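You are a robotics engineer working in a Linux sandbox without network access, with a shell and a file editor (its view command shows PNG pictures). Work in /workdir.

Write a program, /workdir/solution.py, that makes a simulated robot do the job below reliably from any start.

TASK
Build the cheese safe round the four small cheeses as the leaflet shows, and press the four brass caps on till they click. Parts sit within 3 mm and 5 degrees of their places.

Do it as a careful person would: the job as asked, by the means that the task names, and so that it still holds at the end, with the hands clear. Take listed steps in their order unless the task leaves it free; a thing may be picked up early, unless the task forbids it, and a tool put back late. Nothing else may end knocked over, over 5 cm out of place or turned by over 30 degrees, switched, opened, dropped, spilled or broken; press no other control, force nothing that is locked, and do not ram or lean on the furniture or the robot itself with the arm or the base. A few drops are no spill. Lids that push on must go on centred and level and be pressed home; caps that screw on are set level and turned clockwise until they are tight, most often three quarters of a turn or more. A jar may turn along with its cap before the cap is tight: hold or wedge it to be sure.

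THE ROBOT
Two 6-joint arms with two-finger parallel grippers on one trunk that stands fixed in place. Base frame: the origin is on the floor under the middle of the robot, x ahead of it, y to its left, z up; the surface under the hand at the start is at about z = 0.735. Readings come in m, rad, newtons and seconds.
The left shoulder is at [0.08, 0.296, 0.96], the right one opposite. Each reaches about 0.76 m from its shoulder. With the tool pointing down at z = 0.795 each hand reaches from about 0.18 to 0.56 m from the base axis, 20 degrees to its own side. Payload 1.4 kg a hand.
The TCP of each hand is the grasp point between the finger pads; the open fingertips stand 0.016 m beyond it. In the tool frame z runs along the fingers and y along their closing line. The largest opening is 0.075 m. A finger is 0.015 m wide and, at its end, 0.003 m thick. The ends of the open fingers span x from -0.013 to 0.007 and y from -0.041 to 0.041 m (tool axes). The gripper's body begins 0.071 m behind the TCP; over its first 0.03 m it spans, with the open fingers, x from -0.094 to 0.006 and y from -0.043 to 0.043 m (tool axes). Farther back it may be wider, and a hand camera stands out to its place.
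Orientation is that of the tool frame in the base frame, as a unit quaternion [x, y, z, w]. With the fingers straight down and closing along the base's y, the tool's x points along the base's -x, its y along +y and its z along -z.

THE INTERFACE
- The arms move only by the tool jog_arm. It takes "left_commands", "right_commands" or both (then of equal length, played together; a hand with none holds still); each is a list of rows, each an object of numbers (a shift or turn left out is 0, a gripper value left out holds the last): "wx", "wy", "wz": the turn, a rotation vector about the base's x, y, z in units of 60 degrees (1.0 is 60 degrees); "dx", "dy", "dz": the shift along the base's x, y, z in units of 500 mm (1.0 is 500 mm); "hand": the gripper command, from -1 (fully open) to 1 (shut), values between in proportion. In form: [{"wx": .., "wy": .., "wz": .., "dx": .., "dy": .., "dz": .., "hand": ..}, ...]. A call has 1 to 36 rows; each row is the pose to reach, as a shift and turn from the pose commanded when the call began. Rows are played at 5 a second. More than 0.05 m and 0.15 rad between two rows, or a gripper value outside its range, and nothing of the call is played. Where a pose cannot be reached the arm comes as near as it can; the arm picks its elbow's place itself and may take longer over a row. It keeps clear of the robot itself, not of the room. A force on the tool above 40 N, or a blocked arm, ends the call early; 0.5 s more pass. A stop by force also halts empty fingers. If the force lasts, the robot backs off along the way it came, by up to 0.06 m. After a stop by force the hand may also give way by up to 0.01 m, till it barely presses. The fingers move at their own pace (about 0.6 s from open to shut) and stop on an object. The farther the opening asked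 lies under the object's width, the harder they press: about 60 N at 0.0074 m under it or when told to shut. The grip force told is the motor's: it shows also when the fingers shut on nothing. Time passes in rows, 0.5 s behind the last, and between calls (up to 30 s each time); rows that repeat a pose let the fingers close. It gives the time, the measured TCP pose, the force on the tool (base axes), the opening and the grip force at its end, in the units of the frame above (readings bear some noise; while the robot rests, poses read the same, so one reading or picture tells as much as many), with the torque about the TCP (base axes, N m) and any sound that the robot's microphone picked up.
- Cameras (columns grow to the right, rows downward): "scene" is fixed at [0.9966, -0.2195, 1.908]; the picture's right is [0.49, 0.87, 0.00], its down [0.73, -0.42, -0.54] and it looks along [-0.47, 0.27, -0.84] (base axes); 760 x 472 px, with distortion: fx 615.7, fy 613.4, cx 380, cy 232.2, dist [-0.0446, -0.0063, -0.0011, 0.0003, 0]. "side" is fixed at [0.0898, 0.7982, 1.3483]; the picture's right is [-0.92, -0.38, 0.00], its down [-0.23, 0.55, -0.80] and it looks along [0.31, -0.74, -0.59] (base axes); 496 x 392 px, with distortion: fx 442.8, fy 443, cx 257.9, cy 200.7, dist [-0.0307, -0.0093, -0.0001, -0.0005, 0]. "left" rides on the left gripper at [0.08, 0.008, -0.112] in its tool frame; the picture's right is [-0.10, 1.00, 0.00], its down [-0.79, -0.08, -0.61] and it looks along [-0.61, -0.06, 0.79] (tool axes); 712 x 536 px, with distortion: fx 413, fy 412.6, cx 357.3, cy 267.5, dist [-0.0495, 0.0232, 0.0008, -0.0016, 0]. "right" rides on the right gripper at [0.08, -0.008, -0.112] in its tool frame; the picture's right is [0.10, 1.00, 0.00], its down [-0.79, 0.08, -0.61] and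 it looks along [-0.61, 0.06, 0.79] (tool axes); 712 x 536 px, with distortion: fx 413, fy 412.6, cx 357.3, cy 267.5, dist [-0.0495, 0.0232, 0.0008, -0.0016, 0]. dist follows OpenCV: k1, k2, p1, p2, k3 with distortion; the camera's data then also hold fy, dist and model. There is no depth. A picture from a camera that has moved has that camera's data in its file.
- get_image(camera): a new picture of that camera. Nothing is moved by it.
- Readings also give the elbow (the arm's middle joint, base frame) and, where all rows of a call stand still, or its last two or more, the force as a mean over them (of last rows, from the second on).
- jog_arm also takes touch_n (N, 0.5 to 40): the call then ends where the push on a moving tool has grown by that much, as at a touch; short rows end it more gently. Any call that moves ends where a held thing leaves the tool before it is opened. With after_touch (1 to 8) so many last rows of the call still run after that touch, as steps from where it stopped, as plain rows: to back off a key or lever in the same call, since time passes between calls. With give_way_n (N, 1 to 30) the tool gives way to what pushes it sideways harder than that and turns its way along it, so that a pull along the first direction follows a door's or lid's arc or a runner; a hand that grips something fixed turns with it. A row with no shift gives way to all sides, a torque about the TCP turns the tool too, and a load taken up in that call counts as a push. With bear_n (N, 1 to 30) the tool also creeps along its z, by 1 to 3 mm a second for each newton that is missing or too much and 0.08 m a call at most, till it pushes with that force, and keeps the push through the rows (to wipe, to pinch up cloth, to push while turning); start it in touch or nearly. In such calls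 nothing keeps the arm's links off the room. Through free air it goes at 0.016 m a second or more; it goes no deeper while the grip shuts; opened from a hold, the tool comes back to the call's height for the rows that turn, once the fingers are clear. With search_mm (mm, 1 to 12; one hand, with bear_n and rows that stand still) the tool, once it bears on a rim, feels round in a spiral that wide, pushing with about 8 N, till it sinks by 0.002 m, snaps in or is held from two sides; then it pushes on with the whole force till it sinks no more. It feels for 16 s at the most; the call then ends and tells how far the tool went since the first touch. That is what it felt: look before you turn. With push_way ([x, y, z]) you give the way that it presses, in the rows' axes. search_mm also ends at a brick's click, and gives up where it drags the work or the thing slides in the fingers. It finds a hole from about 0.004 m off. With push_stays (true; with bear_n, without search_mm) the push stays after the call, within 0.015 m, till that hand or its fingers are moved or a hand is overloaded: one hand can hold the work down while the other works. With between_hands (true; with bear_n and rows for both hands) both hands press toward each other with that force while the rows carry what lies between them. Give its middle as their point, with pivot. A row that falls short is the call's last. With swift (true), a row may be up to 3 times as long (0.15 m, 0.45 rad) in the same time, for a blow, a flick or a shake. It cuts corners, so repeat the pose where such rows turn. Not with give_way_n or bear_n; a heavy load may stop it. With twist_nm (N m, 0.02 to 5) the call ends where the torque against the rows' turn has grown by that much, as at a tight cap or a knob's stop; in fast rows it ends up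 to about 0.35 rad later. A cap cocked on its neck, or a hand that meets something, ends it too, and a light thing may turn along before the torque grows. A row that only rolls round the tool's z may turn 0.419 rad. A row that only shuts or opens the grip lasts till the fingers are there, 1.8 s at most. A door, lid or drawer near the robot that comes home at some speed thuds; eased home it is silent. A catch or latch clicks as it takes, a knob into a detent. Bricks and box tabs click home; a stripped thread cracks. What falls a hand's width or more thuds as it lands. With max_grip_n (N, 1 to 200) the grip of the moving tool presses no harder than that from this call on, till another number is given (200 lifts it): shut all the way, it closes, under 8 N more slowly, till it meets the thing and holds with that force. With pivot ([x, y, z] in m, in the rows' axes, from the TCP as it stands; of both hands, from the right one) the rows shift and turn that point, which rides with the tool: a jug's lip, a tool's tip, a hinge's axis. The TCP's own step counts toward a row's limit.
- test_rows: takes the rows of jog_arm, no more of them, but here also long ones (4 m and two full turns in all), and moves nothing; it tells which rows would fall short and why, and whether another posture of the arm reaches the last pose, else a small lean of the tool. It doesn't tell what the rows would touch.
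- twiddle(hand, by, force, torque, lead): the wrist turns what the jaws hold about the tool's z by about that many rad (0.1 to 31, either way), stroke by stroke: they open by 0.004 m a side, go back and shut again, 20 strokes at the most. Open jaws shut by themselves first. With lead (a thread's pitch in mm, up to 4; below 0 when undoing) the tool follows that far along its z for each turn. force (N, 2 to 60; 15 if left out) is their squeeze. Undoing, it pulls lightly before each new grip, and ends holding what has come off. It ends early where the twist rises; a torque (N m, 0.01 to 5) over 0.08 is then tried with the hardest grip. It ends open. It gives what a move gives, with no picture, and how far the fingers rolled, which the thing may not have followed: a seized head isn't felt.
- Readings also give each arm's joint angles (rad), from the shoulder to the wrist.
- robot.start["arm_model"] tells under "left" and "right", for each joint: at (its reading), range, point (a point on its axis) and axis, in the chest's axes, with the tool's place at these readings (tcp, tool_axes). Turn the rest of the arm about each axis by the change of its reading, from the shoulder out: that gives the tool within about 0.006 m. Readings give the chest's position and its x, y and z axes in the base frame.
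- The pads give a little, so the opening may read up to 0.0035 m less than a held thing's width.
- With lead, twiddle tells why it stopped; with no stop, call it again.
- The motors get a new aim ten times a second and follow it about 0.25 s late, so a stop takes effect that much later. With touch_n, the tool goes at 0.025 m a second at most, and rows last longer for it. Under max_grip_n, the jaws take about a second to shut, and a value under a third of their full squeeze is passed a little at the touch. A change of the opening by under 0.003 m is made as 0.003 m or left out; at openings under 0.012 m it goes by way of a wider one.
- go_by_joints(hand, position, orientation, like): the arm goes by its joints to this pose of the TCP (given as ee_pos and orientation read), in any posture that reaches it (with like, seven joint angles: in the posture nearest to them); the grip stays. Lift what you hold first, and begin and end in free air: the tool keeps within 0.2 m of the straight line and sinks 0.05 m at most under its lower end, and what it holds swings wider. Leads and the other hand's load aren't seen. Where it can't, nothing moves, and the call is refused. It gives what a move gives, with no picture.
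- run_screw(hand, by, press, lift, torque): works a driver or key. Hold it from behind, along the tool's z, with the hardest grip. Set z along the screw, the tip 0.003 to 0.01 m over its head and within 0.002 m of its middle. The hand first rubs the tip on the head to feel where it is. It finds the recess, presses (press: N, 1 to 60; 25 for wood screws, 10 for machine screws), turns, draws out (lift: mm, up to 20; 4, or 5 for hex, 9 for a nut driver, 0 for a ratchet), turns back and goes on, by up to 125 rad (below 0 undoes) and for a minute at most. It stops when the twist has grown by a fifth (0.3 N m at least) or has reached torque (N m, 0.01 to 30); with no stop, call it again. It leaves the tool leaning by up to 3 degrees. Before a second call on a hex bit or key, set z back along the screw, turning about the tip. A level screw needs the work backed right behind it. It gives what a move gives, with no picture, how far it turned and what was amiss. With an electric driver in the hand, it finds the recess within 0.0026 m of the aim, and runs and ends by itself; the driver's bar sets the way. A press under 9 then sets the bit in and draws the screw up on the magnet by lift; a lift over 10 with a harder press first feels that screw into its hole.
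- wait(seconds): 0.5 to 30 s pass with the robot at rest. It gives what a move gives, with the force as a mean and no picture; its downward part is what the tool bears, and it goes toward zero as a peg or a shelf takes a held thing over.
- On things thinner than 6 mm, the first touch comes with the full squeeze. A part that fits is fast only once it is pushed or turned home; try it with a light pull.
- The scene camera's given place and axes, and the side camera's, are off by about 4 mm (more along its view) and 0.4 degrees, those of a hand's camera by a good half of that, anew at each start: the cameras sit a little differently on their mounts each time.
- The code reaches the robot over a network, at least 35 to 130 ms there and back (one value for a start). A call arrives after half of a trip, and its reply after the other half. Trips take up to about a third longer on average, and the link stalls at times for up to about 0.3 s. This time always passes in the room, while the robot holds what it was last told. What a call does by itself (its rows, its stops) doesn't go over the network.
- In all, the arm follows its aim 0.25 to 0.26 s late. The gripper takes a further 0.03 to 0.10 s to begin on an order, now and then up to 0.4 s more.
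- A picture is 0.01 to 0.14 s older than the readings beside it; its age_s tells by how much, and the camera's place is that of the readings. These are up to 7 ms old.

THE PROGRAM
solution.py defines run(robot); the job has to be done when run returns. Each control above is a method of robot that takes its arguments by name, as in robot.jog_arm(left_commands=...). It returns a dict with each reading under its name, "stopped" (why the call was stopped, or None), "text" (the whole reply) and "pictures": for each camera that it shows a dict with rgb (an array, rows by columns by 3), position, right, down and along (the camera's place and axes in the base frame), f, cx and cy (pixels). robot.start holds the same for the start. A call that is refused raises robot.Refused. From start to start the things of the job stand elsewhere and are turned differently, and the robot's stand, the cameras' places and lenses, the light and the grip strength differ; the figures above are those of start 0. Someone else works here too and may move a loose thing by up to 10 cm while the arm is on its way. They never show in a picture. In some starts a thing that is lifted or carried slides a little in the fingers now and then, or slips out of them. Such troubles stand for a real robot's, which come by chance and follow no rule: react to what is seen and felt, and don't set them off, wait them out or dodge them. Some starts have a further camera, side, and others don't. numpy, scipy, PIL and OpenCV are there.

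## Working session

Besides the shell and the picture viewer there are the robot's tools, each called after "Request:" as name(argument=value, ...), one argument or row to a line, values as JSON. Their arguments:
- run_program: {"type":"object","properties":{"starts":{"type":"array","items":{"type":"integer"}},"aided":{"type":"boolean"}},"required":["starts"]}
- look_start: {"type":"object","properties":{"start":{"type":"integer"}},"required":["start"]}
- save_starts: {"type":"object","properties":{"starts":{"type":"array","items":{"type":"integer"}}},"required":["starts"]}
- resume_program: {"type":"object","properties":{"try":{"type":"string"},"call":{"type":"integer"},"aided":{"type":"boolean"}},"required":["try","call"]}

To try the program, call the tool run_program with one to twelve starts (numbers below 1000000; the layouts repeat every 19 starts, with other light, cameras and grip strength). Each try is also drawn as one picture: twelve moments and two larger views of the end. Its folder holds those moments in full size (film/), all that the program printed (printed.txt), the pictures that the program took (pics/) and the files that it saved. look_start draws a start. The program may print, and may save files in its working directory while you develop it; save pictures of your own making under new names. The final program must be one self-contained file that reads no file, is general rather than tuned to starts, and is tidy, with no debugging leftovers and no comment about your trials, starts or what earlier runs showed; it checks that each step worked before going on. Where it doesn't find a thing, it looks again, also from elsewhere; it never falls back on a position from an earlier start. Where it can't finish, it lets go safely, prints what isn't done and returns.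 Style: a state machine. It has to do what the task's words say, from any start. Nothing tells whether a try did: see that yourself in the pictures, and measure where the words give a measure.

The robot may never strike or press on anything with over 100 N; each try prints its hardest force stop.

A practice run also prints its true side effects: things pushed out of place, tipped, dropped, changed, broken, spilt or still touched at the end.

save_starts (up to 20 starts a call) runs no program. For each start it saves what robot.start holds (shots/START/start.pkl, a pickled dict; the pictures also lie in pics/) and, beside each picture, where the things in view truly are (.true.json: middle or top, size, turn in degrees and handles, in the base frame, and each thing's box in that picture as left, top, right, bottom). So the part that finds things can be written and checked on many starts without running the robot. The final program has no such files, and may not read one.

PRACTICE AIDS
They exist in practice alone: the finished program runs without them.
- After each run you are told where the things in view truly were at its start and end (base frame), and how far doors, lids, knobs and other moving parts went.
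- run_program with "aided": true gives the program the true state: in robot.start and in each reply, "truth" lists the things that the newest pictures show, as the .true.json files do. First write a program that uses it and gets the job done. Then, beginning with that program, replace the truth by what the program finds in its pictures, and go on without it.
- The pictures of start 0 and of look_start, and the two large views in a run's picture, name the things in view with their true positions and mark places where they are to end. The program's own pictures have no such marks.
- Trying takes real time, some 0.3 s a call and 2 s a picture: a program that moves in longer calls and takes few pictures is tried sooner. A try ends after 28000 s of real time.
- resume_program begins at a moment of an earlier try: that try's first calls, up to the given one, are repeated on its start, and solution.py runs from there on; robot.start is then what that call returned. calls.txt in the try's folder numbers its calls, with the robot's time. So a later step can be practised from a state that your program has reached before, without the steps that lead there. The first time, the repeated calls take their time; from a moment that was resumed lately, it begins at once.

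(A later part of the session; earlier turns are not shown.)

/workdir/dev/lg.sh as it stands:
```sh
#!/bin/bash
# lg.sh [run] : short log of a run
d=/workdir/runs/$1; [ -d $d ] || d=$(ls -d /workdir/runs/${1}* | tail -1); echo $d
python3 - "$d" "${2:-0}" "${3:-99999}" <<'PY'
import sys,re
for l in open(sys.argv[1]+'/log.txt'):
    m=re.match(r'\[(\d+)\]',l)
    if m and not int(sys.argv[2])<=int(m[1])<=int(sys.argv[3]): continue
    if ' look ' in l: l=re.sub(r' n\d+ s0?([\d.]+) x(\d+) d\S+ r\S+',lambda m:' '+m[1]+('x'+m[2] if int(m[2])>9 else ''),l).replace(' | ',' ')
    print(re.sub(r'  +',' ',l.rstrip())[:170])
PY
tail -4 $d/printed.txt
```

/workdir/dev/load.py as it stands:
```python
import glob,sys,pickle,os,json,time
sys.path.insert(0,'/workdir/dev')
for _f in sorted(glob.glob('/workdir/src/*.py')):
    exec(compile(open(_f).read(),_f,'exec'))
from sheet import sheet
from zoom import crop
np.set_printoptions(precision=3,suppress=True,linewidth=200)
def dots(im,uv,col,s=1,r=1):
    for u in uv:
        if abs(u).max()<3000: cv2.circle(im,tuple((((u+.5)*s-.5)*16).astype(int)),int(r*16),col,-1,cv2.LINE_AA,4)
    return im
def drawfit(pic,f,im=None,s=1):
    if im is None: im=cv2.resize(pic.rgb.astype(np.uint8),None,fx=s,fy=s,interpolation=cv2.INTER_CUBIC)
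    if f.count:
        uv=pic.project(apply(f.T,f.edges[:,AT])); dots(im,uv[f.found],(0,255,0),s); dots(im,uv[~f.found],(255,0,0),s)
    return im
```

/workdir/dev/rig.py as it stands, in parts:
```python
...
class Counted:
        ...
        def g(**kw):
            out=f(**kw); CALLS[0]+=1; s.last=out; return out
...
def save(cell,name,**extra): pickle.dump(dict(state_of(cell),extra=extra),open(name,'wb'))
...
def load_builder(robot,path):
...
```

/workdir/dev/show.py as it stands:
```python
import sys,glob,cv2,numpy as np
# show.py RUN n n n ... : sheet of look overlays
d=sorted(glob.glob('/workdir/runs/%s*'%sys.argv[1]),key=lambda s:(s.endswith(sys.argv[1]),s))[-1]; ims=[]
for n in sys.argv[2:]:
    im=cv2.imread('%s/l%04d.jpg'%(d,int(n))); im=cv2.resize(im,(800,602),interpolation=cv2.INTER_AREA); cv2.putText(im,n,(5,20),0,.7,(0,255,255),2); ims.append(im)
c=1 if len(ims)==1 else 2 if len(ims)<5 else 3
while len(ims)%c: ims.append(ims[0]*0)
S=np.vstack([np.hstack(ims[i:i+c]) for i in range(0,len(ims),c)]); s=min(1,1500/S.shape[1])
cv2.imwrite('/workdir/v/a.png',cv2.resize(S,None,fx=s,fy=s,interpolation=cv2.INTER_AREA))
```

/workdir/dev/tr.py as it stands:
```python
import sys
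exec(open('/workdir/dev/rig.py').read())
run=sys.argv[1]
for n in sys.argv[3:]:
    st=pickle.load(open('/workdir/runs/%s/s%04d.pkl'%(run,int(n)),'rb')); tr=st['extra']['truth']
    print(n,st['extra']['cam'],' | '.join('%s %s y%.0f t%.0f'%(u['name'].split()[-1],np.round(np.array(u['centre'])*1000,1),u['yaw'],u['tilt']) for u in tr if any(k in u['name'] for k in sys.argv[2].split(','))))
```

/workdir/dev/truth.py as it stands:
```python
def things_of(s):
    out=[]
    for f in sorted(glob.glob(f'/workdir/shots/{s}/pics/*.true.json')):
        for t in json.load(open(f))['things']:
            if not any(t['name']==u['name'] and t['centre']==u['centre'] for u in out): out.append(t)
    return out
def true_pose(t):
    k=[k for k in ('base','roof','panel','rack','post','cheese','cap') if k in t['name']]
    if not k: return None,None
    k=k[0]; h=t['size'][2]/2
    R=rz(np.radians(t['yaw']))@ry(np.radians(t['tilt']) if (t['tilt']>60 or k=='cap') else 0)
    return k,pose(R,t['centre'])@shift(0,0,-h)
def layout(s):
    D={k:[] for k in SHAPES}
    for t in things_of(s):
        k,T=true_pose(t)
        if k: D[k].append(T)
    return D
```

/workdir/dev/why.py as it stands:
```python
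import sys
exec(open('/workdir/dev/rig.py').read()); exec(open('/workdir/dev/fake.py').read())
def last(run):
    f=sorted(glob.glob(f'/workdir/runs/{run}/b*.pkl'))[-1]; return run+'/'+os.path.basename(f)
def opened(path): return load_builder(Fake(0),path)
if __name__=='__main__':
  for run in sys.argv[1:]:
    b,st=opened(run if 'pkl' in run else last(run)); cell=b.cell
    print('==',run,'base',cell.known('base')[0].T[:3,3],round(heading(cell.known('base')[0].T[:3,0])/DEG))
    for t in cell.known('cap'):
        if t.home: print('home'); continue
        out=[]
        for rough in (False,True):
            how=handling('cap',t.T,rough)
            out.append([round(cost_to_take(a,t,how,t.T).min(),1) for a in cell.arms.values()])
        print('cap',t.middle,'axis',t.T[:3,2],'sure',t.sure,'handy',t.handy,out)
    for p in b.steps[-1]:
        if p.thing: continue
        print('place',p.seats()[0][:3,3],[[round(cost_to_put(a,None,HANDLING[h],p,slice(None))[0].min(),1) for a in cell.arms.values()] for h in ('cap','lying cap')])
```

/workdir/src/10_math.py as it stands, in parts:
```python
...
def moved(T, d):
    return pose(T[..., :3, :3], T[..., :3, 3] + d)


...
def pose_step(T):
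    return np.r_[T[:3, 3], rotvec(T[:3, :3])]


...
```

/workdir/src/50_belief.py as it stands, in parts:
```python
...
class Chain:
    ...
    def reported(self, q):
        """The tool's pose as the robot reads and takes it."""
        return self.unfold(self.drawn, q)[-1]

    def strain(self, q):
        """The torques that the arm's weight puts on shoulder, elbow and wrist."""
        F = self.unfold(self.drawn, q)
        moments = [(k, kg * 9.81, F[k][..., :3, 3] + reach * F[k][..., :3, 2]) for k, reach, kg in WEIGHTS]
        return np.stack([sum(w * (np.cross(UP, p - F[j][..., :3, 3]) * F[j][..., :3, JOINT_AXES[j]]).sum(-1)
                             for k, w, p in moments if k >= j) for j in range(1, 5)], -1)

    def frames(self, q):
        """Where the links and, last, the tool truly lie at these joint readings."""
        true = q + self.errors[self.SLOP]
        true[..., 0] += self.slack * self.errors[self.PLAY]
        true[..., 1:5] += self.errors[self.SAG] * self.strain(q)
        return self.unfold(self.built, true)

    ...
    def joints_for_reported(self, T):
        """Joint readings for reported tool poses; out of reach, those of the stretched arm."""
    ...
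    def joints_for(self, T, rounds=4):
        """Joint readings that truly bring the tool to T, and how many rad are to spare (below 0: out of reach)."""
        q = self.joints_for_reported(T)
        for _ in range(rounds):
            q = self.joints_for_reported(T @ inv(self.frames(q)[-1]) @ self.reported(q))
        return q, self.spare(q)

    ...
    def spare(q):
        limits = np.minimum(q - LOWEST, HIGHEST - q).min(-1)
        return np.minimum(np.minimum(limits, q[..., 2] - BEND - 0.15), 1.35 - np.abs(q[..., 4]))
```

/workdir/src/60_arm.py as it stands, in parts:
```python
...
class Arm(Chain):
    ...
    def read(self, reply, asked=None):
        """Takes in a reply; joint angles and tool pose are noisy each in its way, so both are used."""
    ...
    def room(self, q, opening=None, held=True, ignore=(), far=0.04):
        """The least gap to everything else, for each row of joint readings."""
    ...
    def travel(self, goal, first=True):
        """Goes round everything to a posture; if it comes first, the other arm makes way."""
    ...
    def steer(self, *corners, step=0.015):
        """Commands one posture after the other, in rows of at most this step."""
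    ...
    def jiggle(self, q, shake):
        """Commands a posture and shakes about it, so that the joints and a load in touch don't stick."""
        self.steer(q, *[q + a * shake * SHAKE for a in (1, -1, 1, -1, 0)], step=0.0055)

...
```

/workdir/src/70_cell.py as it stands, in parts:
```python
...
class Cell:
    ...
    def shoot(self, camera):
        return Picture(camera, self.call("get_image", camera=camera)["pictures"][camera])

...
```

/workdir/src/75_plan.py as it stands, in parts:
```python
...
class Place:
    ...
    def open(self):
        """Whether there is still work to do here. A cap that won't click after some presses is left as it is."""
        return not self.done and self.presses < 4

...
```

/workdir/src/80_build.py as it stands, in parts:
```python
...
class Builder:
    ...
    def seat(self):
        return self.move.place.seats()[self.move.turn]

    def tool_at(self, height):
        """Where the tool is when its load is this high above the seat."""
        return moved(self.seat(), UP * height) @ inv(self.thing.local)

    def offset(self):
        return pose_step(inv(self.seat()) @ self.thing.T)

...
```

```bash
cd /workdir; cat src/26_hand.py; dev/lg.sh 035_start45 | grep "TROUBLE\| move \|grasp miss" | cut -c1-130;  dev/lg.sh 035_start45 305 330 | cut -c1-130
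```

```text
# ---------------------------------------------------------------- the hand
# A finger's sections, in mm along the tool's z: its rear edge's x, and its inner and outer face's y from the pad.

FINGER = np.array([(15.2, -4.5, 0, 2.6), (11.3, -8, 0, 3.2), (1.5, -17, 0, 5), (-12.2, -29, 0.8, 7.4),
                   (-30, -45.4, 1.9, 14.8), (-44, -62, 2.5, 20.7), (-57, -94, 3, 25), (-71, -94, 3, 25)])
FINGER_FRONT, WIDEST = 6.5, 0.075
MOUNTS = {"left": pose(rot([-0.49668, -0.54725, 1.60188]), [0.0795, 0.0079, -0.1112]),
          "right": pose(rot([-0.53382, -0.48385, 1.41534]), [0.0795, -0.0077, -0.112])}


@functools.lru_cache(maxsize=None)
def hand_shape(opening_mm):
    """The gripper as it hides things from a camera, and the outline of its fingers."""
    solids, edges = [box((-95, 8), 50, (-110, -68)), box((-20, 9), 50, (-75, -56))], []
    for s in (1, -1):
        def at(x, y, z):
            return np.array([x, s * (opening_mm / 2 + y), z])
        for rows in (FINGER[:4], FINGER[3:6], FINGER[5:]):
            solids.append(Solid([at(x, y, z) * MM for z, rear, *faces in rows for x in (rear, FINGER_FRONT) for y in faces]))
        for (z0, rear0, inner0, outer0), (z1, rear1, inner1, outer1) in zip(FINGER[:5], FINGER[1:6]):
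            edges.append(line(at(FINGER_FRONT, outer0, z0), at(FINGER_FRONT, outer1, z1), (0, -s, 0), (0, 0, 0), DARK, 2.5))
            if z1 > -40:
                edges.append(line(at(rear0, inner0, z0), at(rear1, inner1, z1), (0, s, 0), (0, 0, 0), DARK, 3))
        edges.append(line(at(FINGER_FRONT, 0, 15), at(-4.5, 0, 15), (0, s, 0), (0, 0, 0), DARK, 2.5))
    return Shape(solids, edges)


@functools.lru_cache(maxsize=None)
def hand_balls(opening_mm):
    """The gripper and its camera as balls (x, y, z, radius), to keep them clear of things."""
    balls = []
    for z in (15.2, 10, 4, -3, -11, -20, -30, -42, -55, -68):
        rear, inner, outer = (np.interp(-z, -FINGER[:, 0], FINGER[:, k]) for k in (1, 2, 3))
        r = min((outer - inner) / 2, 7)
        for x in np.linspace(rear + r, FINGER_FRONT - r, int((FINGER_FRONT - rear) / (4 + r)) + 2):
            balls += [(x, s * (opening_mm / 2 + y), min(z, 15.2 - r), r) for s in (1, -1) for y in {inner + r, outer - r}]
    balls += [(x, y, -80, 13) for x in np.linspace(-82, -4, 5) for y in np.linspace(-36, 36, 5)]
    balls += [(-44, 0, z, 36) for z in (-110, -135, -160)]
    balls += [(x, 0, -123, 10) for x in (0, 20, 40, 60)] + [(87, y, -122, 18) for y in (-9, 9)]
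    return np.array(balls) * MM


LIMBS = [(1, Shape([box(45, 45, (-40, 310))])), (2, Shape([box((-65, 35), 42, (-45, 290))])),
         (3, Shape([box(38, 38, (-30, 110)), box((-98, 0), 32, (42, 106))])), (5, Shape([box(32, 32, (-20, 70))]))]
LIMB_BALLS = [(k, np.array([(x, 0, z, r) for x, z, r in balls]) * MM) for k, balls in (
    (1, [(0, 130, 50), (0, 200, 50)]), (2, [(0, 0, 55), (-32, 50, 54), (-22, 115, 46), (-12, 180, 44)]),
    (3, [(0, 0, 46), (-20, 45, 44), (-68, 74, 44)]), (4, [(0, 0, 44)]))]
[20] move rack right 0.5 [ 0.59 -0.09 0.74] Place tilt 29 29 [0.48 0.11 0.76] [ 0. 0. 38.] 0.0
[27] grasp miss [0.88 1.17 4.11] opening 12.5 58.1
[51] move cheese left 0.5 [0.34 0.02 0.75] Place tilt 14 12 [0.51 0.08 0.77] [ 0. 0. 24.] 0.0
[60] grasp miss [ 1.19 -0.27 1.6 ] opening 39.0 5.4
[80] move cheese left 0.5 [0.34 0.09 0.74] Place tilt 8 5 [0.51 0.14 0.77] [ 0. 0. 24.] 0.0
[88] grasp miss [0.37 0.32 0.72] opening 38.4 4.0
[112] move cheese left 0.5 [ 0.41 -0.05 0.74] Place tilt 9 5 [0.45 0.14 0.77] [ 0. 0. 24.] 0.0
[121] grasp miss [-0.4 0.09 1.46] opening 39.0 7.0
[141] move cheese left 0.5 [0.28 0.2 0.74] Place tilt 5 2 [0.45 0.08 0.77] [ 0. 0. 24.] 0.0
[149] grasp miss [-0.78 0.15 -1.05] opening 39.4 6.8
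[173] TROUBLE the cheese did not go down
[188] move post left 1.0 [0.59 0.25 0.74] Place tilt 30 30 [0.55 0.05 0.75] [ 0. 0. 105.] 0.0
[196] grasp miss [ 0.09 -0.36 -1. ] opening 21.1 58.0
[217] move post left 0.8 [0.6 0.3 0.74] Place tilt 30 30 [0.42 0.04 0.75] [ 0. 0. 105.] 0.0
[224] grasp miss [-0.6 -0.12 2.06] opening 21.1 58.2
[246] move post left 0.8 [0.61 0.35 0.74] Place tilt 30 30 [0.41 0.18 0.75] [ 0. 0. 105.] 0.0
[253] grasp miss [-0.68 -0.75 -1.21] opening 21.1 57.6
[275] move post left 1.4 [0.61 0.41 0.74] Place tilt 30 30 [0.55 0.19 0.75] [ 0. 0. 72.] 0.0
[284] grasp miss [ 2.49 -1.73 3.32] opening 21.1 57.9
[308] move panel right 4.8 [0.34 0.34 0.74] Place tilt 70 70 [0.55 0.12 0.76] [-20. 0. 107.] 0.008
[318] grasp miss [-1.9 0.23 -0.82] opening 10.9 57.8
[321] TROUBLE stopped in row 36 (right hand): the arm was blocked; the commanded pose is now the measured one
[439] move panel left 11.8 [0.44 0.34 0.74] Place tilt 70 70 [0.55 0.12 0.76] [ 40. 0. 107.] 0.016
[447] grasp miss [-0.48 -0.57 -0.69] opening 10.9 58.2
[488] TROUBLE the panel rests on a post
[619] move panel left 1.7 [0.39 0.34 0.74] Place tilt 30 30 [0.41 0.11 0.76] [ 0. 0. 107.] 0.0
[628] grasp miss [ 1.14 -0.68 -0.7 ] opening 11.2 57.8
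[667] move panel right 5.0 [0.41 0.11 0.76] Place tilt 70 70 [0.55 0.12 0.76] [ 20. -0. 107.] 0.008
[675] grasp miss [-0.03 -0.07 -0.83] opening 10.9 58.0
[697] TROUBLE the panel rests on a post
[733] TROUBLE the panel rests on a post
[760] TROUBLE the panel rests on a post
[782] TROUBLE the panel rests on a post
[798] TROUBLE the panel rests on a post
[822] TROUBLE the panel rests on a post
[838] TROUBLE the panel rests on a post
[864] TROUBLE the panel rests on a post
[884] TROUBLE the panel rests on a post
[909] TROUBLE the panel rests on a post
[933] TROUBLE the panel rests on a post
/workdir/runs/035_start45
[306] == inspect
[307] look right 0.2s base0 .81 panel3 .84 post3 .91 rack0 .70
[307] offset [-0.13 0.83 -0.06 0.08 -0.07 0.03] ERR 0.3 0.1 0.9 yaw 0.0 tilt 0.1/0.0
[308] look left 0.2s base0 .88 post3 .67 post3 .67 post3 .87
[308] offset [ 0.09 -0.54 -1.22 0.14 0.28 -0.12] ERR 0.9 -1.3 -0.2 yaw -0.1 tilt 0.3/0.0
[308] == choose
[308] move panel right 4.8 [0.34 0.34 0.74] Place tilt 70 70 [0.55 0.12 0.76] [-20. 0. 107.] 0.008
[308] == reach
[312] look right 0.0s
[312] reach True True 0.0 0.0
[312] == grasp
[314] look right 0.1s panel0 1.00 panel1 .88
[318] grasp miss [-1.9 0.23 -0.82] opening 10.9 57.8
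[320] look right 0.1s panel0 .96 panel1 .85
[320] in hand [-0.02 -0.55 -2.19 0.65 -0.25 -0.45]
[320] == carry
[321] TROUBLE stopped in row 36 (right hand): the arm was blocked; the commanded pose is now the measured one
[321] == recover
[322] == release
[324] == inspect
[325] look right 0.4s base0 .57x29 !panel3 .38 !panel2 .60 !panel1 .55 base0 .52x21 base0 .80 base0 .92
[325] offset [ 0. -0.01 4. -0. 0. -0. ]
[326] look left 0.1s panel1 .92 panel2 .88 panel3 .99 base0 .94
[326] offset [ 0. -0.01 4. 0. -0. 0. ]
[328] look right 0.6s base0 .54x14 !panel0 .36 rack0 .71 base0 .53 base0 .77 base0 .79 !panel0 .36 !panel0 .33 !panel0 .39
[328] offset [ 0. -0.01 4. -0. 0. -0. ]
[330] look left 0.3s base0 .77 !panel0 .37 panel1 .95x10 rack0 .74 !panel0 .31 !panel0 .48 !panel0 .52
[330] offset [ 0. -0.01 4. 0. -0. 0. ]
[330] == survey
T 909 the panel rests on a post
T 933 the panel rests on a post
Not done: 4 x panel, 1 x roof, 4 x cap
940 calls 249 s cpu
```

```bash
cd /workdir; sed -n 318,326p runs/035_start45/calls.txt | cut -c1-260; python3 dev/tr.py 035_start45 base,post,panel 320 325 326; python3 dev/show.py 035_start45 320 325 326 330; cat > /tmp/p.py <<'E'
exec(open('/workdir/dev/why.py').read().split("if __name__")[0])
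b,st=opened('035_start45/b0320.pkl'); a=b.arm
print(st.__name__,a.q/DEG,a.spare(a.q)); g,s=a.joints_for(b.tool_at(b.move.place.entry+HOVER)); print(g/DEG,s, a.room(g[None]))
b,st=opened('035_start45/b0321.pkl'); a=b.arm
print(st.__name__,a.q/DEG,a.spare(a.q),a.force,b.offset()*U, a.room(a.q[None]),a.other.q/DEG, a.T[:3,3],a.other.T[:3,3])
E
OMP_NUM_THREADS=1 python3 /tmp/p.py
```

```text
318 794.7 s jog_arm
319 796.8 s jog_arm
320 797.0 s get_image
321 806.9 s jog_arm
322 808.1 s go_by_joints
323 809.6 s jog_arm
324 811.4 s jog_arm
325 811.6 s get_image
326 812.4 s get_image
320 right base [484. 112. 749.] y-88 t0 | post [551. 185. 821.] y-178 t0 | post [411. 180. 821.] y-88 t0 | post [416.  40. 821.] y-88 t0 | post [556.  45. 821.] y-89 t0 | panel [339. 336. 826.] y-91 t1 | panel [390. 335. 794.] y-91 t0 | panel [440. 334. 794.] y-91 t0 | panel [490. 334. 794.] y-91 t0
325 right base [484. 112. 749.] y-88 t0 | post [551. 185. 821.] y-178 t0 | post [411. 180. 821.] y-88 t0 | post [416.  40. 821.] y-88 t0 | post [556.  45. 821.] y-88 t0 | panel [553.  64. 821.] y-163 t7 | panel [390. 335. 794.] y-91 t0 | panel [440. 334. 794.] y-91 t0 | panel [490. 334. 794.] y-91 t0
326 left base [484. 112. 749.] y-88 t0 | post [551. 185. 821.] y-178 t0 | post [411. 180. 821.] y-88 t0 | post [416.  40. 821.] y-88 t0 | post [556.  45. 821.] y-88 t0 | panel [553.  64. 821.] y-163 t7 | panel [390. 335. 794.] y-91 t0 | panel [440. 334. 794.] y-91 t0 | panel [490. 334. 794.] y-91 t0
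carry [ 61.44  55.6   70.82 -20.68 -27.2  -10.7 ] 0.8457685438290318
[ 27.7   57.22  33.15  34.19 -59.68 -36.13] 0.18831224899966229 [0.01]
recover [ 27.57  60.28  32.71  36.31 -59.62 -36.39] 0.18064413686259487 [2.9 0.8 0. ] [ -4.34  10.34 105.44   4.02   2.06   0.18] [-0.] [33.23  7.62 77.61 87.01  2.91 -2.81] [0.55 0.1  0.98] [0.29 0.46 1.06]
```

View /workdir/v/a.png

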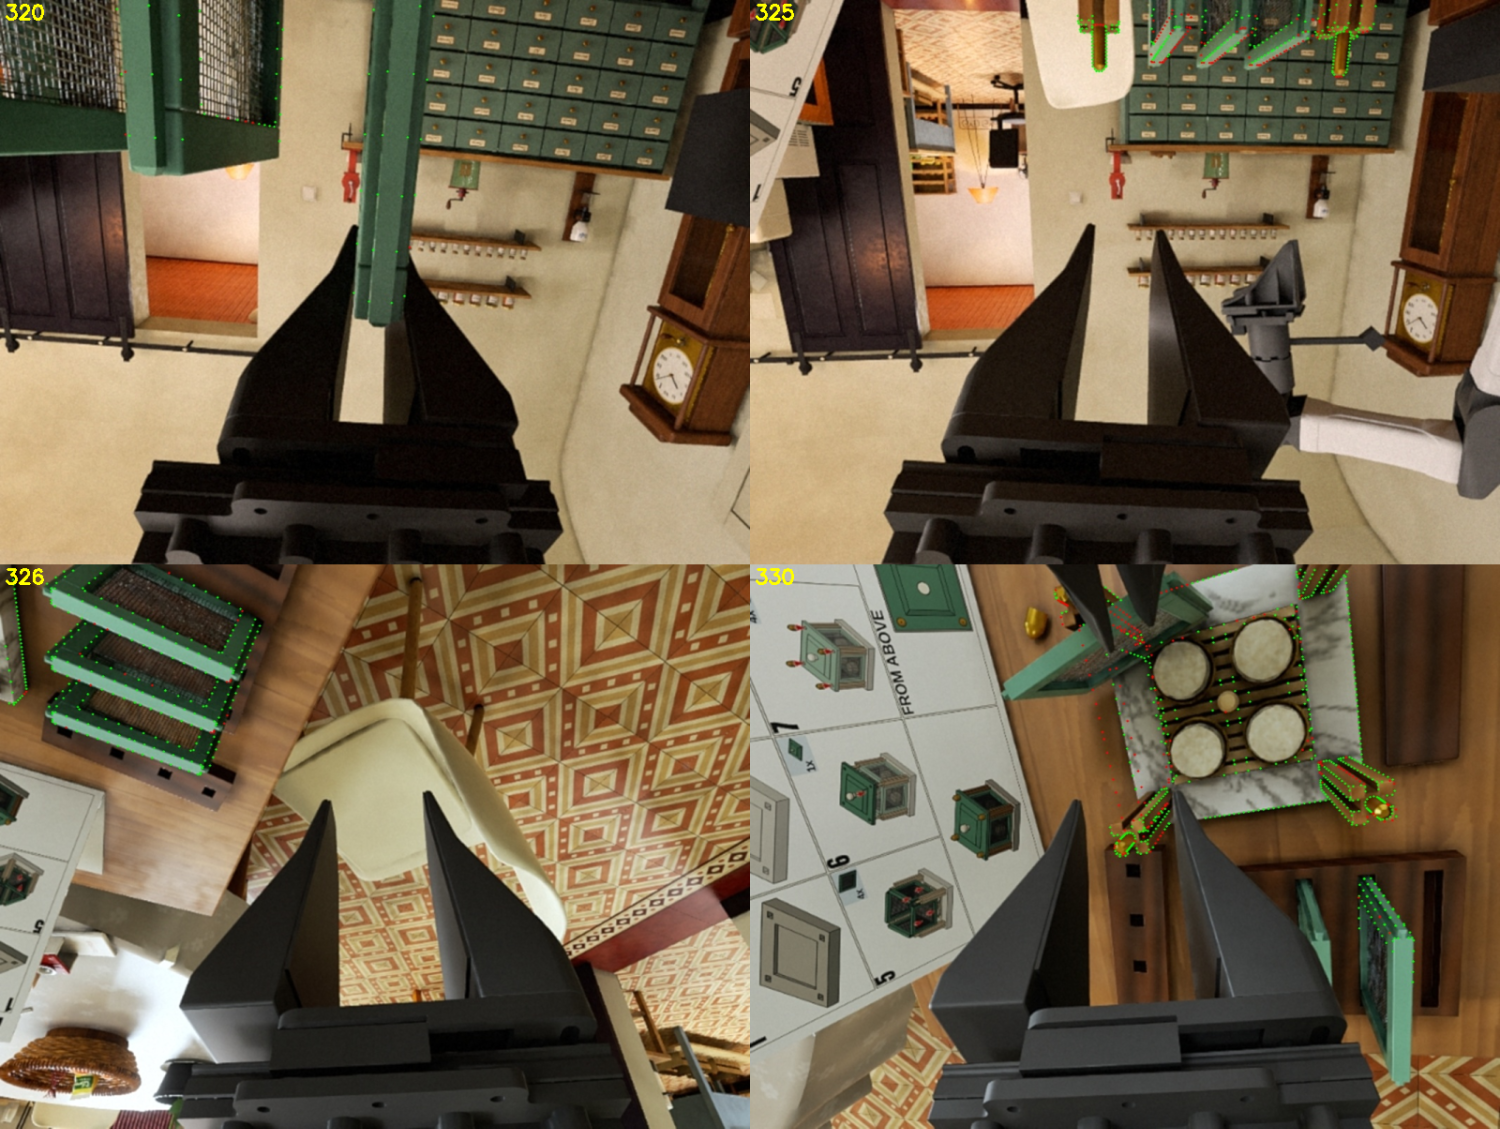

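```bash
cd /workdir; cat > solution.py <<'E'
exec(open('/workdir/dev/rig.py').read())
def run(robot):
    b,st=load_builder(robot,'035_start45/b0320.pkl'); a=b.arm; cell=b.cell
    _play=Arm.play
    def play(s,aims,*x,**k):
        q=s.joints_for_reported(np.array(aims)); gaps=s.room(q)
        for qq,g in zip(q,gaps):
            T=s.frames(qq)[-1]@b.thing.local
            print((qq/DEG).round(0),round(g*1e3),(pose_step(inv(b.seat())@T)*U).round(0))
        return _play(s,aims,*x,**k)
    Arm.play=play
    try: a.go(b.tool_at(b.move.place.entry+HOVER))
    except Trouble as e: print('T',e)
    print(cell.robot.last['text']); print(a.q/DEG,b.offset()*U)
    cell.shoot('scene')
E
```

```text
(no output)
```

Request:
resume_program(
  try="035_start45",
  call=320,
  aided=true,
)

```text
start 45: the program ran to its end; ended at 804 s after 2 calls; force stops 0; side effects: safe panel0 is still touched; picture: runs/036_start45/film.png
truly, at the start (base frame, m): marble base middle [0.484, 0.112, 0.749], turned -88.0 degrees; grooved post middle [0.611, 0.403, 0.815], turned -97.0 degrees; grooved post middle [0.604, 0.352, 0.815], turned -97.0 degrees; grooved post middle [0.598, 0.3, 0.815], turned -97.0 degrees; grooved post middle [0.591, 0.249, 0.815], turned -97.0 degrees; slatted rack middle [0.591, -0.087, 0.759], turned 176.0 degrees; small round cheese middle [0.286, 0.198, 0.748], turned -15.0 degrees; small round cheese middle [0.342, 0.092, 0.756], turned -21.0 degrees; small round cheese middle [0.342, 0.022, 0.756], turned 49.0 degrees; small round cheese middle [0.414, -0.049, 0.748], turned -64.0 degrees; mesh panel middle [0.34, 0.336, 0.794], turned -91.0 degrees; mesh panel middle [0.39, 0.335, 0.794], turned -91.0 degrees; mesh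 panel middle [0.44, 0.334, 0.794], turned -91.0 degrees; mesh panel middle [0.49, 0.334, 0.794], turned -91.0 degrees; green roof middle [0.4, -0.229, 0.759], turned -85.0 degrees; brass acorn cap middle [0.752, -0.213, 0.744], turned -3.0 degrees
truly, at the end (base frame, m): marble base middle [0.484, 0.112, 0.749], turned -88.0 degrees; grooved post middle [0.551, 0.185, 0.821], turned -178.0 degrees; grooved post middle [0.411, 0.18, 0.821], turned -88.0 degrees; grooved post middle [0.416, 0.04, 0.821], turned -88.0 degrees; grooved post middle [0.557, 0.045, 0.821], turned -89.0 degrees; slatted rack middle [0.484, 0.113, 0.781], turned -177.0 degrees; small round cheese middle [0.457, 0.083, 0.78], turned -44.0 degrees; small round cheese middle [0.513, 0.144, 0.78], turned -169.0 degrees; small round cheese middle [0.515, 0.084, 0.78], turned 69.0 degrees; small round cheese middle [0.454, 0.141, 0.78], turned -109.0 degrees; mesh panel middle [0.54, 0.106, 0.924], turned -87.0 degrees; mesh panel middle [0.39, 0.335, 0.794], turned -91.0 degrees; mesh panel middle [0.44, 0.334, 0.794], turned -91.0 degrees; mesh panel middle [0.49, 0.334, 0.794], turned -91.0 degrees; green roof middle [0.4, -0.229, 0.759], turned -85.0 degrees; brass acorn cap middle [0.752, -0.213, 0.744], turned -3.0 degrees
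-0.]
[ 61.  55.  57.  -5. -32. -14.] 23 [241. 204.  75.  -1.  -1.   2.]
[ 61.  55.  51.   0. -34. -15.] 34 [242. 205. 100.  -2.  -1.   4.]
[ 61.  55.  48.   3. -35. -15.] 40 [243. 206. 114.  -2.  -1.   5.]
[ 61.  55.  48.   3. -35. -15.] 40 [243. 206. 114.  -2.  -1.   5.]
[ 59.  55.  48.   4. -36. -17.] 38 [239. 191. 122.  -3.  -2.   4.]
[ 57.  54.  46.   4. -37. -18.] 40 [231. 164. 137.  -6.  -3.   4.]
[ 54.  54.  44.   5. -38. -21.] 40 [220. 134. 155.  -8.  -5.   3.]
[ 52.  54.  43.   6. -39. -23.] 40 [210. 108. 170. -11.  -6.   3.]
[ 51.  53.  42.   6. -40. -24.] 40 [203.  93. 179. -12.  -6.   2.]
[ 51.  53.  42.   6. -40. -24.] 40 [203.  93. 179. -12.  -6.   2.]
[ 50.  54.  41.   8. -41. -25.] 40 [191.  84. 176. -12.  -6.   2.]
[ 47.  54.  39.  12. -43. -26.] 40 [170.  70. 172. -11.  -4.   2.]
[ 44.  55.  37.  16. -46. -28.] 40 [143.  54. 167.  -9.  -3.   2.]
[ 40.  56.  35.  21. -49. -30.] 40 [112.  38. 162.  -8.  -2.   2.]
[ 37.  56.  33.  27. -52. -32.] 30 [ 79.  24. 159.  -6.  -1.   1.]
[ 33.  57.  30.  32. -55. -34.] 25 [ 47.  13. 157.  -4.  -0.   1.]
[ 30.  58.  28.  36. -57. -36.] 23 [ 20.   6. 157.  -2.   0.   1.]
[ 28.  58.  27.  40. -60. -37.] 24 [ -1.   2. 157.  -1.   0.   0.]
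[ 26.  58.  26.  42. -61. -38.] 25 [-14.  -0. 158.   0.   0.   0.]
[ 26.  58.  26.  42. -61. -38.] 25 [-14.  -0. 158.   0.   0.   0.]
[ 27.  58.  30.  38. -60. -37.] 15 [ -7.  -0. 148.   0.   0.   0.]
[ 28.  57.  33.  34. -60. -36.] 7 [  0.  -0. 138.   0.  -0.  -0.]
[ 28.  57.  33.  34. -60. -36.] 7 [  0.  -0. 138.   0.  -0.  -0.]
clock: 803.9
left_ee_pos: [0.3023, 0.4465, 1.0582]
left_orientation: [-0.307, 0.949, -0.007, 0.072]
left_wrist_force: [0.6, 0.2, 0.0]
left_mean force: [0.55, -0.12, -0.25]
left_moment: [-0.03, -0.04, -0.03]
left_opening: 0.031
left_grasp_force: 0.1
left_joint angles: [-0.581, 0.133, 0.0, 1.354, 1.518, 1.52, 0.049]
left_elbow: [0.1061, 0.33, 1.222]
right_ee_pos: [0.5452, 0.0993, 1.0028]
right_orientation: [0.599, -0.546, -0.417, -0.411]
right_wrist_force: [6.7, 2.7, -0.4]
right_mean force: [6.15, 1.99, -0.28]
right_moment: [-0.05, 0.08, -0.03]
right_opening: 0.0109
right_grasp_force: 58.5
right_joint angles: [0.48, 1.051, 0.0, 0.553, 0.642, 0.527, -0.644]
right_elbow: [0.2808, -0.185, 1.091]
right joints allow a turn about the tool's z of: [0.175, -1.396]
chest position: [0.0002, 0.0001, 0.96]
chest axes: [[1.0, 0.0, 0.0], [0.0, 1.0, 0.0], [0.0, 0.0, 1.0]]
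[ 27.47  60.2   31.69  36.8  -59.82 -36.91] [ -6.17   5.74 111.91   3.06   1.65   0.15]
```

```bash
cd /workdir; cat > /tmp/p.py <<'E'
exec(open('/workdir/dev/why.py').read().split("if __name__")[0])
R=[]
b,st=opened('035_start45/b0320.pkl'); A=b.cell.arms
for d in sorted(glob.glob('/workdir/runs/03[25]_start*')):
    for f in sorted(glob.glob(d+'/b*.pkl')):
        s=pickle.load(open(f,'rb'))
        if s['extra']['state'] not in('grasp','tuck','slot_in','lower'): continue
        for c,n in s['nodes']:
            if c=='Arm' and n['aim_known'] and 'sent' in n:
                a=A[n['side']]; qs=a.joints_for_reported(n['sent'])
                R.append((int(d.split('start')[1]),n['side']=='left',n['held'] is not None,*a.strain(n['q'])[:2],*((n['q']-qs)/DEG),*n['q']/DEG))
R=np.array(R); np.save('/tmp/R.npy',R); print(R.shape)
for lo in np.arange(0,14,1.):
    m=(np.abs(R[:,3])>lo)&(np.abs(R[:,3])<=lo+1)
    if m.any(): print(lo,m.sum(),np.percentile(R[m,6],[2,25,50,75,98]),np.percentile(R[m,7],[2,50,98]))
print(b.arm.strain(np.array([27.47,60.2,31.69,36.8,-59.82,-36.91])*DEG))
m=R[:,6]>1.6; print(R[m][:,[0,1,2,3,6,7,12,13]])
E
OMP_NUM_THREADS=1 python3 /tmp/p.py
```

```text
(726, 17)
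0.0 1 [-0.01 -0.01 -0.01 -0.01 -0.01] [-0.61 -0.61 -0.61]
2.0 7 [-0.15  0.05  0.14  0.2   0.39] [-0.58 -0.22 -0.04]
3.0 12 [-0.11 -0.04  0.14  0.32  1.07] [-0.68 -0.18  0.28]
4.0 31 [-0.42 -0.01  0.11  0.26  0.64] [-0.46 -0.24  0.27]
5.0 156 [-0.41  0.09  0.22  0.37  0.67] [-0.57  0.03  0.67]
6.0 54 [-0.38 -0.27 -0.01  0.3   0.73] [-0.45 -0.01  0.44]
7.0 101 [-0.62 -0.34 -0.08  0.29  0.71] [-0.5  -0.04  0.4 ]
8.0 53 [-0.77 -0.33 -0.2   0.5   0.99] [-0.61  0.1   1.04]
9.0 58 [-0.56 -0.43 -0.18  0.19  1.01] [-0.77  0.05  0.76]
10.0 83 [-0.86 -0.35 -0.13  0.24  0.96] [-0.66  0.04  1.24]
11.0 112 [-0.86 -0.38 -0.02  0.29  1.62] [-1.44  0.11  1.55]
12.0 54 [-1.01 -0.29  0.19  0.74  2.18] [-2.35 -0.24  1.37]
13.0 4 [-0.89 -0.87 -0.69 -0.4  -0.07] [-0.31  0.82  1.3 ]
[12.43  5.6   0.94  0.32]
[[40.    1.    1.   11.02  1.67 -1.47 48.21 46.3 ]
 [45.    1.    1.   11.58  1.78 -2.28 55.47 37.85]
 [45.    0.    1.   12.17  1.67 -1.33 54.15 45.36]
 [45.    0.    1.   12.25  2.43 -2.22 55.54 43.12]
 [45.    0.    1.   12.2   1.81 -2.36 54.62 43.8 ]
 [45.    0.    1.   12.27  2.21 -2.42 56.29 40.11]
 [48.    0.    1.   10.95  1.63  0.41 47.25 45.29]
 [55.    0.    1.   11.16  1.64 -1.54 44.39 53.99]]
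```

```bash
cd /workdir; cat > solution.py <<'E'
exec(open('/workdir/dev/rig.py').read())
def run(robot):
    b,st=load_builder(robot,'035_start45/b0320.pkl'); a=b.arm; cell=b.cell
    def tell(s): r=cell.robot.last; print(s,'sent',a.joints_for_reported(a.sent)/DEG,'lag',(a.q-a.joints_for_reported(a.sent))/DEG,a.force,r['right_moment'],(a.reported(a.q)-a.sent)[:3,3]*1e3,[k for k in r if 'reach' in k or 'short' in k])
    q=np.array([27.7,57.22,33.15,34.19,-59.68,-36.13])*DEG; up=np.eye(6)[1]*-4*DEG
    try:
        a.travel(q+up); tell('up')
        a.steer(q+up); tell('again')
        a.play([a.aim]*15); tell('long')
        a.jiggle(q+up,1); tell('jiggle')
        a.steer(q+up*1.5); tell('more')
        a.steer(q+up); tell('back')
        for e in (5,10,15,20):
            a.steer(q+up+np.array([0,-e/2,e,-e/2,0,0])*DEG); tell('fold %d'%e)
        for e in (10,0,-5):
            a.steer(q+up+np.array([0,-e/2,e,-e/2,0,0])*DEG); tell('fold %d'%e)
        a.steer(q+up+np.array([0,0,0,0,25,0])*DEG); tell('yaw')
    except Trouble as e: print('T',e); tell('T')
E
```

```text
(no output)
```

Request:
resume_program(
  try="035_start45",
  call=320,
)

```text
start 45: the program ran to its end; ended at 825 s after 14 calls; force stops 0; side effects: safe panel0 is still touched; picture: runs/037_start45/film.png
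truly, at the start (base frame, m): marble base middle [0.484, 0.112, 0.749], turned -88.0 degrees; grooved post middle [0.611, 0.403, 0.815], turned -97.0 degrees; grooved post middle [0.604, 0.352, 0.815], turned -97.0 degrees; grooved post middle [0.598, 0.3, 0.815], turned -97.0 degrees; grooved post middle [0.591, 0.249, 0.815], turned -97.0 degrees; slatted rack middle [0.591, -0.087, 0.759], turned 176.0 degrees; small round cheese middle [0.286, 0.198, 0.748], turned -15.0 degrees; small round cheese middle [0.342, 0.092, 0.756], turned -21.0 degrees; small round cheese middle [0.342, 0.022, 0.756], turned 49.0 degrees; small round cheese middle [0.414, -0.049, 0.748], turned -64.0 degrees; mesh panel middle [0.34, 0.336, 0.794], turned -91.0 degrees; mesh panel middle [0.39, 0.335, 0.794], turned -91.0 degrees; mesh panel middle [0.44, 0.334, 0.794], turned -91.0 degrees; mesh panel middle [0.49, 0.334, 0.794], turned -91.0 degrees; green roof middle [0.4, -0.229, 0.759], turned -85.0 degrees; brass acorn cap middle [0.752, -0.213, 0.744], turned -3.0 degrees
truly, at the end (base frame, m): marble base middle [0.484, 0.112, 0.749], turned -88.0 degrees; grooved post middle [0.551, 0.185, 0.821], turned -178.0 degrees; grooved post middle [0.411, 0.18, 0.821], turned -88.0 degrees; grooved post middle [0.416, 0.04, 0.821], turned -88.0 degrees; grooved post middle [0.556, 0.045, 0.821], turned -89.0 degrees; slatted rack middle [0.484, 0.113, 0.781], turned -177.0 degrees; small round cheese middle [0.457, 0.083, 0.78], turned -44.0 degrees; small round cheese middle [0.513, 0.144, 0.78], turned -169.0 degrees; small round cheese middle [0.515, 0.084, 0.78], turned 69.0 degrees; small round cheese middle [0.454, 0.141, 0.78], turned -109.0 degrees; mesh panel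 middle [0.614, 0.065, 0.972], turned -108.0 degrees; mesh panel middle [0.39, 0.335, 0.794], turned -91.0 degrees; mesh panel middle [0.44, 0.334, 0.794], turned -91.0 degrees; mesh panel middle [0.49, 0.334, 0.794], turned -91.0 degrees; green roof middle [0.4, -0.229, 0.759], turned -85.0 degrees; brass acorn cap middle [0.752, -0.213, 0.744], turned -3.0 degrees
up sent [ 27.7   52.88  32.93  33.56 -60.07 -36.16] lag [0.09 0.93 1.48 0.39 0.37 0.25] [-0.85 -0.06 -1.91] [-0.01, 0.02, -0.01] [ -0.23   0.32 -20.71] []
again sent [ 27.7   52.88  32.93  33.56 -60.07 -36.16] lag [0.09 0.92 1.46 0.38 0.34 0.23] [-3.83 -1.4  -3.02] [-0.07, 0.01, -0.02] [ -0.26   0.35 -20.41] []
long sent [ 27.7   52.88  32.93  33.56 -60.07 -36.16] lag [0.11 0.89 1.35 0.35 0.36 0.27] [-3.66 -1.42 -3.01] [-0.01, 0.0, -0.04] [ -0.19   0.5  -19.36] []
jiggle sent [ 27.7   52.88  32.93  33.56 -60.07 -36.16] lag [ 0.01 -0.27  0.78  0.04  0.14 -0.12] [-1.25 -0.83 -1.54] [0.01, -0.02, 0.02] [-0.71 -0.58 -2.61] []
more sent [ 27.7   50.88  32.93  33.53 -60.05 -36.17] lag [-0.03  1.13 -0.62  0.86  0.08 -0.01] [-1.46 -0.18 -2.07] [-0.01, -0.04, 0.01] [ 1.52  0.28 -9.64] []
back sent [ 27.7   52.88  32.93  33.56 -60.07 -36.16] lag [ 0.06 -0.15  0.08  0.41  0.29  0.05] [-2.91 -1.8  -1.61] [0.0, -0.01, 0.05] [-0.81 -0.24 -0.26] []
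fold 5 sent [ 27.7   50.38  37.93  31.06 -60.07 -36.16] lag [ 0.03  1.63 -1.62  2.04  0.29  0.04] [7.03 3.15 1.78] [-0.01, 0.05, -0.01] [  0.84   0.21 -11.09] []
fold 10 sent [ 27.7   47.89  42.93  28.56 -60.07 -36.16] lag [ 0.06  0.68 -1.24  1.11  0.27  0.05] [7.53 3.21 2.26] [-0.02, 0.04, 0.03] [ 0.58  0.46 -1.58] []
fold 15 sent [ 27.7   45.39  47.93  26.06 -60.07 -36.16] lag [ 0.08  0.99 -0.62  1.15  0.25  0.06] [7.17 3.2  1.57] [-0.03, 0.05, -0.01] [ 0.28  0.6  -8.84] []
fold 20 sent [ 27.7   42.89  52.93  23.56 -60.07 -36.16] lag [ 0.08  0.8  -0.42  1.06  0.35  0.07] [6.87 3.1  1.4 ] [-0.05, 0.07, -0.06] [ 0.15  0.36 -8.06] []
fold 10 sent [ 27.7   47.89  42.93  28.56 -60.07 -36.16] lag [ 0.06 -0.17  1.23  0.01  0.33  0.03] [-8.01 -3.76 -3.6 ] [0.04, -0.06, 0.0] [-1.14 -0.58 -7.01] []
fold 0 sent [ 27.7   52.88  32.93  33.56 -60.07 -36.16] lag [ 0.05 -1.1   1.68 -0.84  0.23 -0.04] [-8.83 -4.06 -3.85] [0.03, -0.07, 0.01] [-1.29 -0.55  1.99] []
fold -5 sent [ 27.7   55.38  27.94  36.06 -60.07 -36.16] lag [ 0.04 -1.58  2.26 -1.29  0.3  -0.03] [-8.17 -3.69 -3.87] [0.02, -0.08, 0.01] [-1.18 -0.75  4.28] []
yaw sent [ 27.7   52.86  32.91  33.39 -34.86 -36.21] lag [ 0.02  0.64 -1.11  1.12 -0.04 -0.1 ] [4.84 1.91 1.45] [0.0, 0.0, -0.02] [-0.58  0.01 -2.34] []
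```

```bash
cd /workdir; dev/lg.sh 035_start46 556 573 | grep -v "== " | head -14| cut -c1-140;  dev/lg.sh 035_start56 668 683 | grep -v "== " | head -14| cut -c1-140; dev/lg.sh 035_start40 400 437 | grep -v "== " | head -40| cut -c1-140
```

```text
/workdir/runs/035_start46
[557] grasp miss [-0.84 0.37 -0.86] opening 16.3 60.0
[558] clinch 10 [-2.57 0.29 -2.72] [0.32 0.08 9.17]
[559] HEARD snap
[559] clinch 16 [-3.03 0.34 -4.69] [ 1.7 1.08 14.99]
[562] move cap right 6.4 [ 0.44 -0.07 0.74] Place tilt 46 45 [ 0.57 -0.02 0.88] [-11.32 -1.32 15.36] 0.005
[565] look right 0.1s base0 .82
[565] again cap [ 0.44 -0.08 0.74]
[565] found cap [ 0.44 -0.08 0.74] 1.29
[565] reach True True 0.4 1.4
[567] look right 0.1s base0 .77 cap3 .89
[569] grasp miss [-0.31 0.31 1.6 ] opening 15.7 60.2
[571] look right 0.2s base0 .82 cap3 .96
[571] in hand [ 1.34 -0.27 1.75 -0.42 0.48 0.34]
/workdir/runs/035_start56
[668] grasp miss [-1.03 0.59 -0.39] opening 16.7 50.1
[669] clinch 10 [-1.11 0.81 -2.85] [ 0.22 -0.38 8.82]
[670] HEARD snap
[670] clinch 16 [-2.97 0.99 -5.96] [-1.85 0.59 13.07]
[673] move cap right 3.3 [ 0.63 -0.25 0.74] Place tilt 40 50 [ 0.56 -0.03 0.89] [-8.29 -0. 14.79] 0.005
[676] look right 0.0s
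[676] again cap [ 0.62 -0.25 0.74]
[676] found cap [ 0.62 -0.25 0.74] 1.48
[676] reach True True 1.7 0.7
[678] look right 0.0s cap2 .97
[680] grasp miss [1.41 0.12 2.89] opening 16.8 49.9
[682] look right 0.0s cap2 .77
[682] in hand [ 3.19 -0.14 1.52 -0.72 1.3 0.12]
/workdir/runs/035_start40
[400] look left 0.1s base0 .78 panel2 .60 roof0 .99 panel2 .60 panel2 .89
[400] offset [ -0.8 2.65 111.3 0.68 -4.31 0. ] ERR 0.7 1.0 0.6 yaw 1.0 tilt 4.4/5.0
[400] miss [ 0.49 1.71 -0.02] 6.1
[405] look right 0.2s base0 .81 panel2 .80 !rack0 .53 panel3 .69
[405] offset [ -0.64 2.3 109.62 0.48 -5.98 0. ] ERR 0.3 0.8 -0.2 yaw 1.0 tilt 6.0/6.0
[406] look left 0.1s base0 .82 panel2 .82 roof0 .98
[406] offset [ -0.47 2.14 109.67 0.45 -5.99 -0.12] ERR 0.4 0.6 -0.1 yaw 0.9 tilt 6.0/6.0
[406] miss [ 0.65 1.02 -0.02] 6.3
[408] look right 0.1s base0 .84 panel2 .81 !rack0 .55 panel3 .66
[408] offset [ -1.74 1.52 108.95 0.24 -5.5 0.14] ERR 0.7 1.1 0.2 yaw 0.1 tilt 5.5/6.0
[409] look left 0.1s base0 .85 panel2 .78 roof0 .99
[409] offset [ -1.8 1.65 108.9 0.24 -5.5 0.14] ERR 0.7 1.2 0.2 yaw 0.1 tilt 5.5/6.0
[409] miss [-0.58 1.02 -0.02] 5.0
[414] look right 0.2s base0 .77 panel2 .77 !rack0 .54 panel3 .69
[414] offset [ -0.01 1.66 112.02 0.7 -5.1 -0.19] ERR 0.9 1.0 0.3 yaw 0.8 tilt 5.1/5.0
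[415] look left 0.1s base0 .81 panel2 .77 roof0 1.00
[415] offset [ -0.09 1.86 111.92 0.71 -5.1 -0.18] ERR 0.8 1.2 0.2 yaw 0.8 tilt 5.1/5.0
[415] miss [ 1.07 0.49 -0.02] 7.6
[416] nod [ 0.93 0.46 -5.13] [-2.63 -0.02 -0.74]
[417] level [ 1.68 0.47 89.3 0.02 -0.25 -0.32] [-1.21 0.05 -0.84]
[419] press [-1.08 -0.42 -1.69 -0.44 0.36 0.11] [-2.27 0.22 3.44]
[421] look right 0.2s base0 .71 panel2 .89 rack0 .66 panel3 .72 base0 .70 base0 .91
[421] offset [-0.09 0.94 0.01 -0.14 -0.02 -0.29] ERR 0.5 0.6 -0.5 yaw 0.7 tilt 0.1/1.0
[422] look left 0.4s !base0 .44x28 roof0 .99 !base0 .53x12 !base0 .58 !base0 .58
[422] offset [-0.27 1.16 -0.24 -0.18 -0.01 -0.22] ERR 0.4 0.9 -0.7 yaw 0.8 tilt 0.2/1.0
[425] look right 0.1s base0 .90 panel2 .97 rack0 .63 panel3 .65
[425] offset [ 0.17 0.57 -0.06 0.54 0.31 -0.43] ERR 1.2 0.6 0.4 yaw -0.4 tilt 0.6/0.0
[426] look left 0.5s base0 .71 roof0 1.00 base0 .70 base0 .71 base0 .74
[426] offset [ 0.15 0.57 -0.14 0.53 0.3 -0.42] ERR 1.2 0.6 0.4 yaw -0.4 tilt 0.6/0.0
[426] move panel left 0.8 [0.35 0.34 0.74] Place tilt 30 30 [0.48 0.04 0.76] [ 0. 0. 107.] 0.0
[430] look left 0.1s panel0 .88 panel1 .87 panel3 .76
[430] reach True True 0.1 0.1
[432] look left 0.1s panel0 .89 panel1 .77 panel3 .82
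[434] grasp miss [-0.36 0.99 -1.94] opening 11.0 57.0
[436] look left 0.3s panel0 .41x12 panel1 .82 panel3 .82 panel0 .58x14 panel0 .53 panel0 .84
[436] in hand [10.84 0.42 1.58 -0.39 -2.59 0.46]
[436] TROUBLE out of reach
[436] TROUBLE out of reach
[437] TROUBLE out of reach
```

```bash
cd /workdir; cat > /tmp/p.py <<'E'
exec(open('/workdir/dev/why.py').read().split("if __name__")[0])
for p in ('035_start46/b0571.pkl','035_start56/b0682.pkl','035_start40/b0436.pkl'):
    b,st=opened(p); a=b.arm; m=b.move; print(p,st.__name__,m.short,m.turn)
    for h in (m.place.entry+HOVER,m.place.entry+.014,m.place.entry,m.short):
        q,s=a.joints_for(b.tool_at(h)); q2,s2=a.joints_for(moved(b.seat(),UP*h)@m.hold,2); print(round(h*1e3),q/DEG,round(s,2),'plan',q2/DEG,round(s2,2))
    print('local',pose_step(b.thing.local@m.hold)*U, a.room(a.q[None]))
E
OMP_NUM_THREADS=1 python3 /tmp/p.py; dev/lg.sh 035_start40 436 450 | head -20
```

```text
035_start46/b0571.pkl carry 0.005 5
39 [ 13.6   72.07  18.04  78.17 -44.23 112.41] -0.08 plan [ 13.8   67.98  26.66  72.71 -44.53 113.53] 0.08
25 [ 13.61  68.76  27.89  71.63 -44.24 112.42] 0.1 plan [ 13.8   66.69  32.4   68.26 -44.53 113.53] 0.08
11 [ 13.61  67.87  32.84  67.56 -44.24 112.43] 0.1 plan [ 13.81  66.29  36.36  64.69 -44.53 113.54] 0.08
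5 [ 13.61  67.73  34.47  66.07 -44.24 112.43] 0.1 plan [ 13.81  66.28  37.74  63.32 -44.53 113.55] 0.08
local [ 1.34 -0.27  1.75 -0.42  0.48  0.34] [0.01]
035_start56/b0682.pkl recover 0.005 6
39 [ 11.    72.09  20.92  80.95 -49.89 103.21] -0.03 plan [ 11.2   67.43  30.78  74.08 -50.99 104.71] 0.15
25 [ 11.    69.91  28.5   75.57 -49.89 103.2 ] 0.11 plan [ 11.2   66.86  35.09  70.35 -50.99 104.7 ] 0.22
11 [ 10.99  69.3   32.88  71.8  -49.89 103.19] 0.18 plan [ 11.19  66.84  38.29  67.16 -50.99 104.69] 0.23
5 [ 10.99  69.25  34.34  70.39 -49.89 103.19] 0.21 plan [ 11.19  66.96  39.43  65.91 -50.99 104.69] 0.23
local [ 3.19 -0.14  1.52 -0.72  1.3   0.12] [0.03]
035_start40/b0436.pkl recover 0.0 0
138 [-32.98  55.92  13.76  88.64 -17.26 -39.24] -0.15 plan [-34.34  43.76  38.58  74.42 -19.63 -39.55] 0.24
124 [-32.99  50.67  27.15  80.5  -17.27 -39.25] 0.08 plan [-34.36  41.76  45.42  69.58 -19.64 -39.57] 0.32
110 [-33.01  47.13  37.15  74.05 -17.28 -39.27] 0.24 plan [-34.38  40.49  50.88  65.41 -19.65 -39.6 ] 0.39
0 [-33.18  43.82  68.24  46.31 -17.35 -39.43] 0.73 plan [-34.56  40.81  75.46  40.56 -19.73 -39.76] 0.83
local [10.84  0.42  1.58 -0.39 -2.59  0.46] [0.01]
/workdir/runs/035_start40
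[436] look left 0.3s panel0 .41x12 panel1 .82 panel3 .82 panel0 .58x14 panel0 .53 panel0 .84
[436] in hand [10.84 0.42 1.58 -0.39 -2.59 0.46]
[436] == carry
[436] TROUBLE out of reach
[436] == recover
[436] == carry
[436] TROUBLE out of reach
[436] == recover
[437] == carry
[437] TROUBLE out of reach
[437] == recover
[437] == carry
[437] TROUBLE out of reach
[437] == recover
[437] == carry
[437] TROUBLE out of reach
[437] == recover
[437] == carry
[437] TROUBLE out of reach
```

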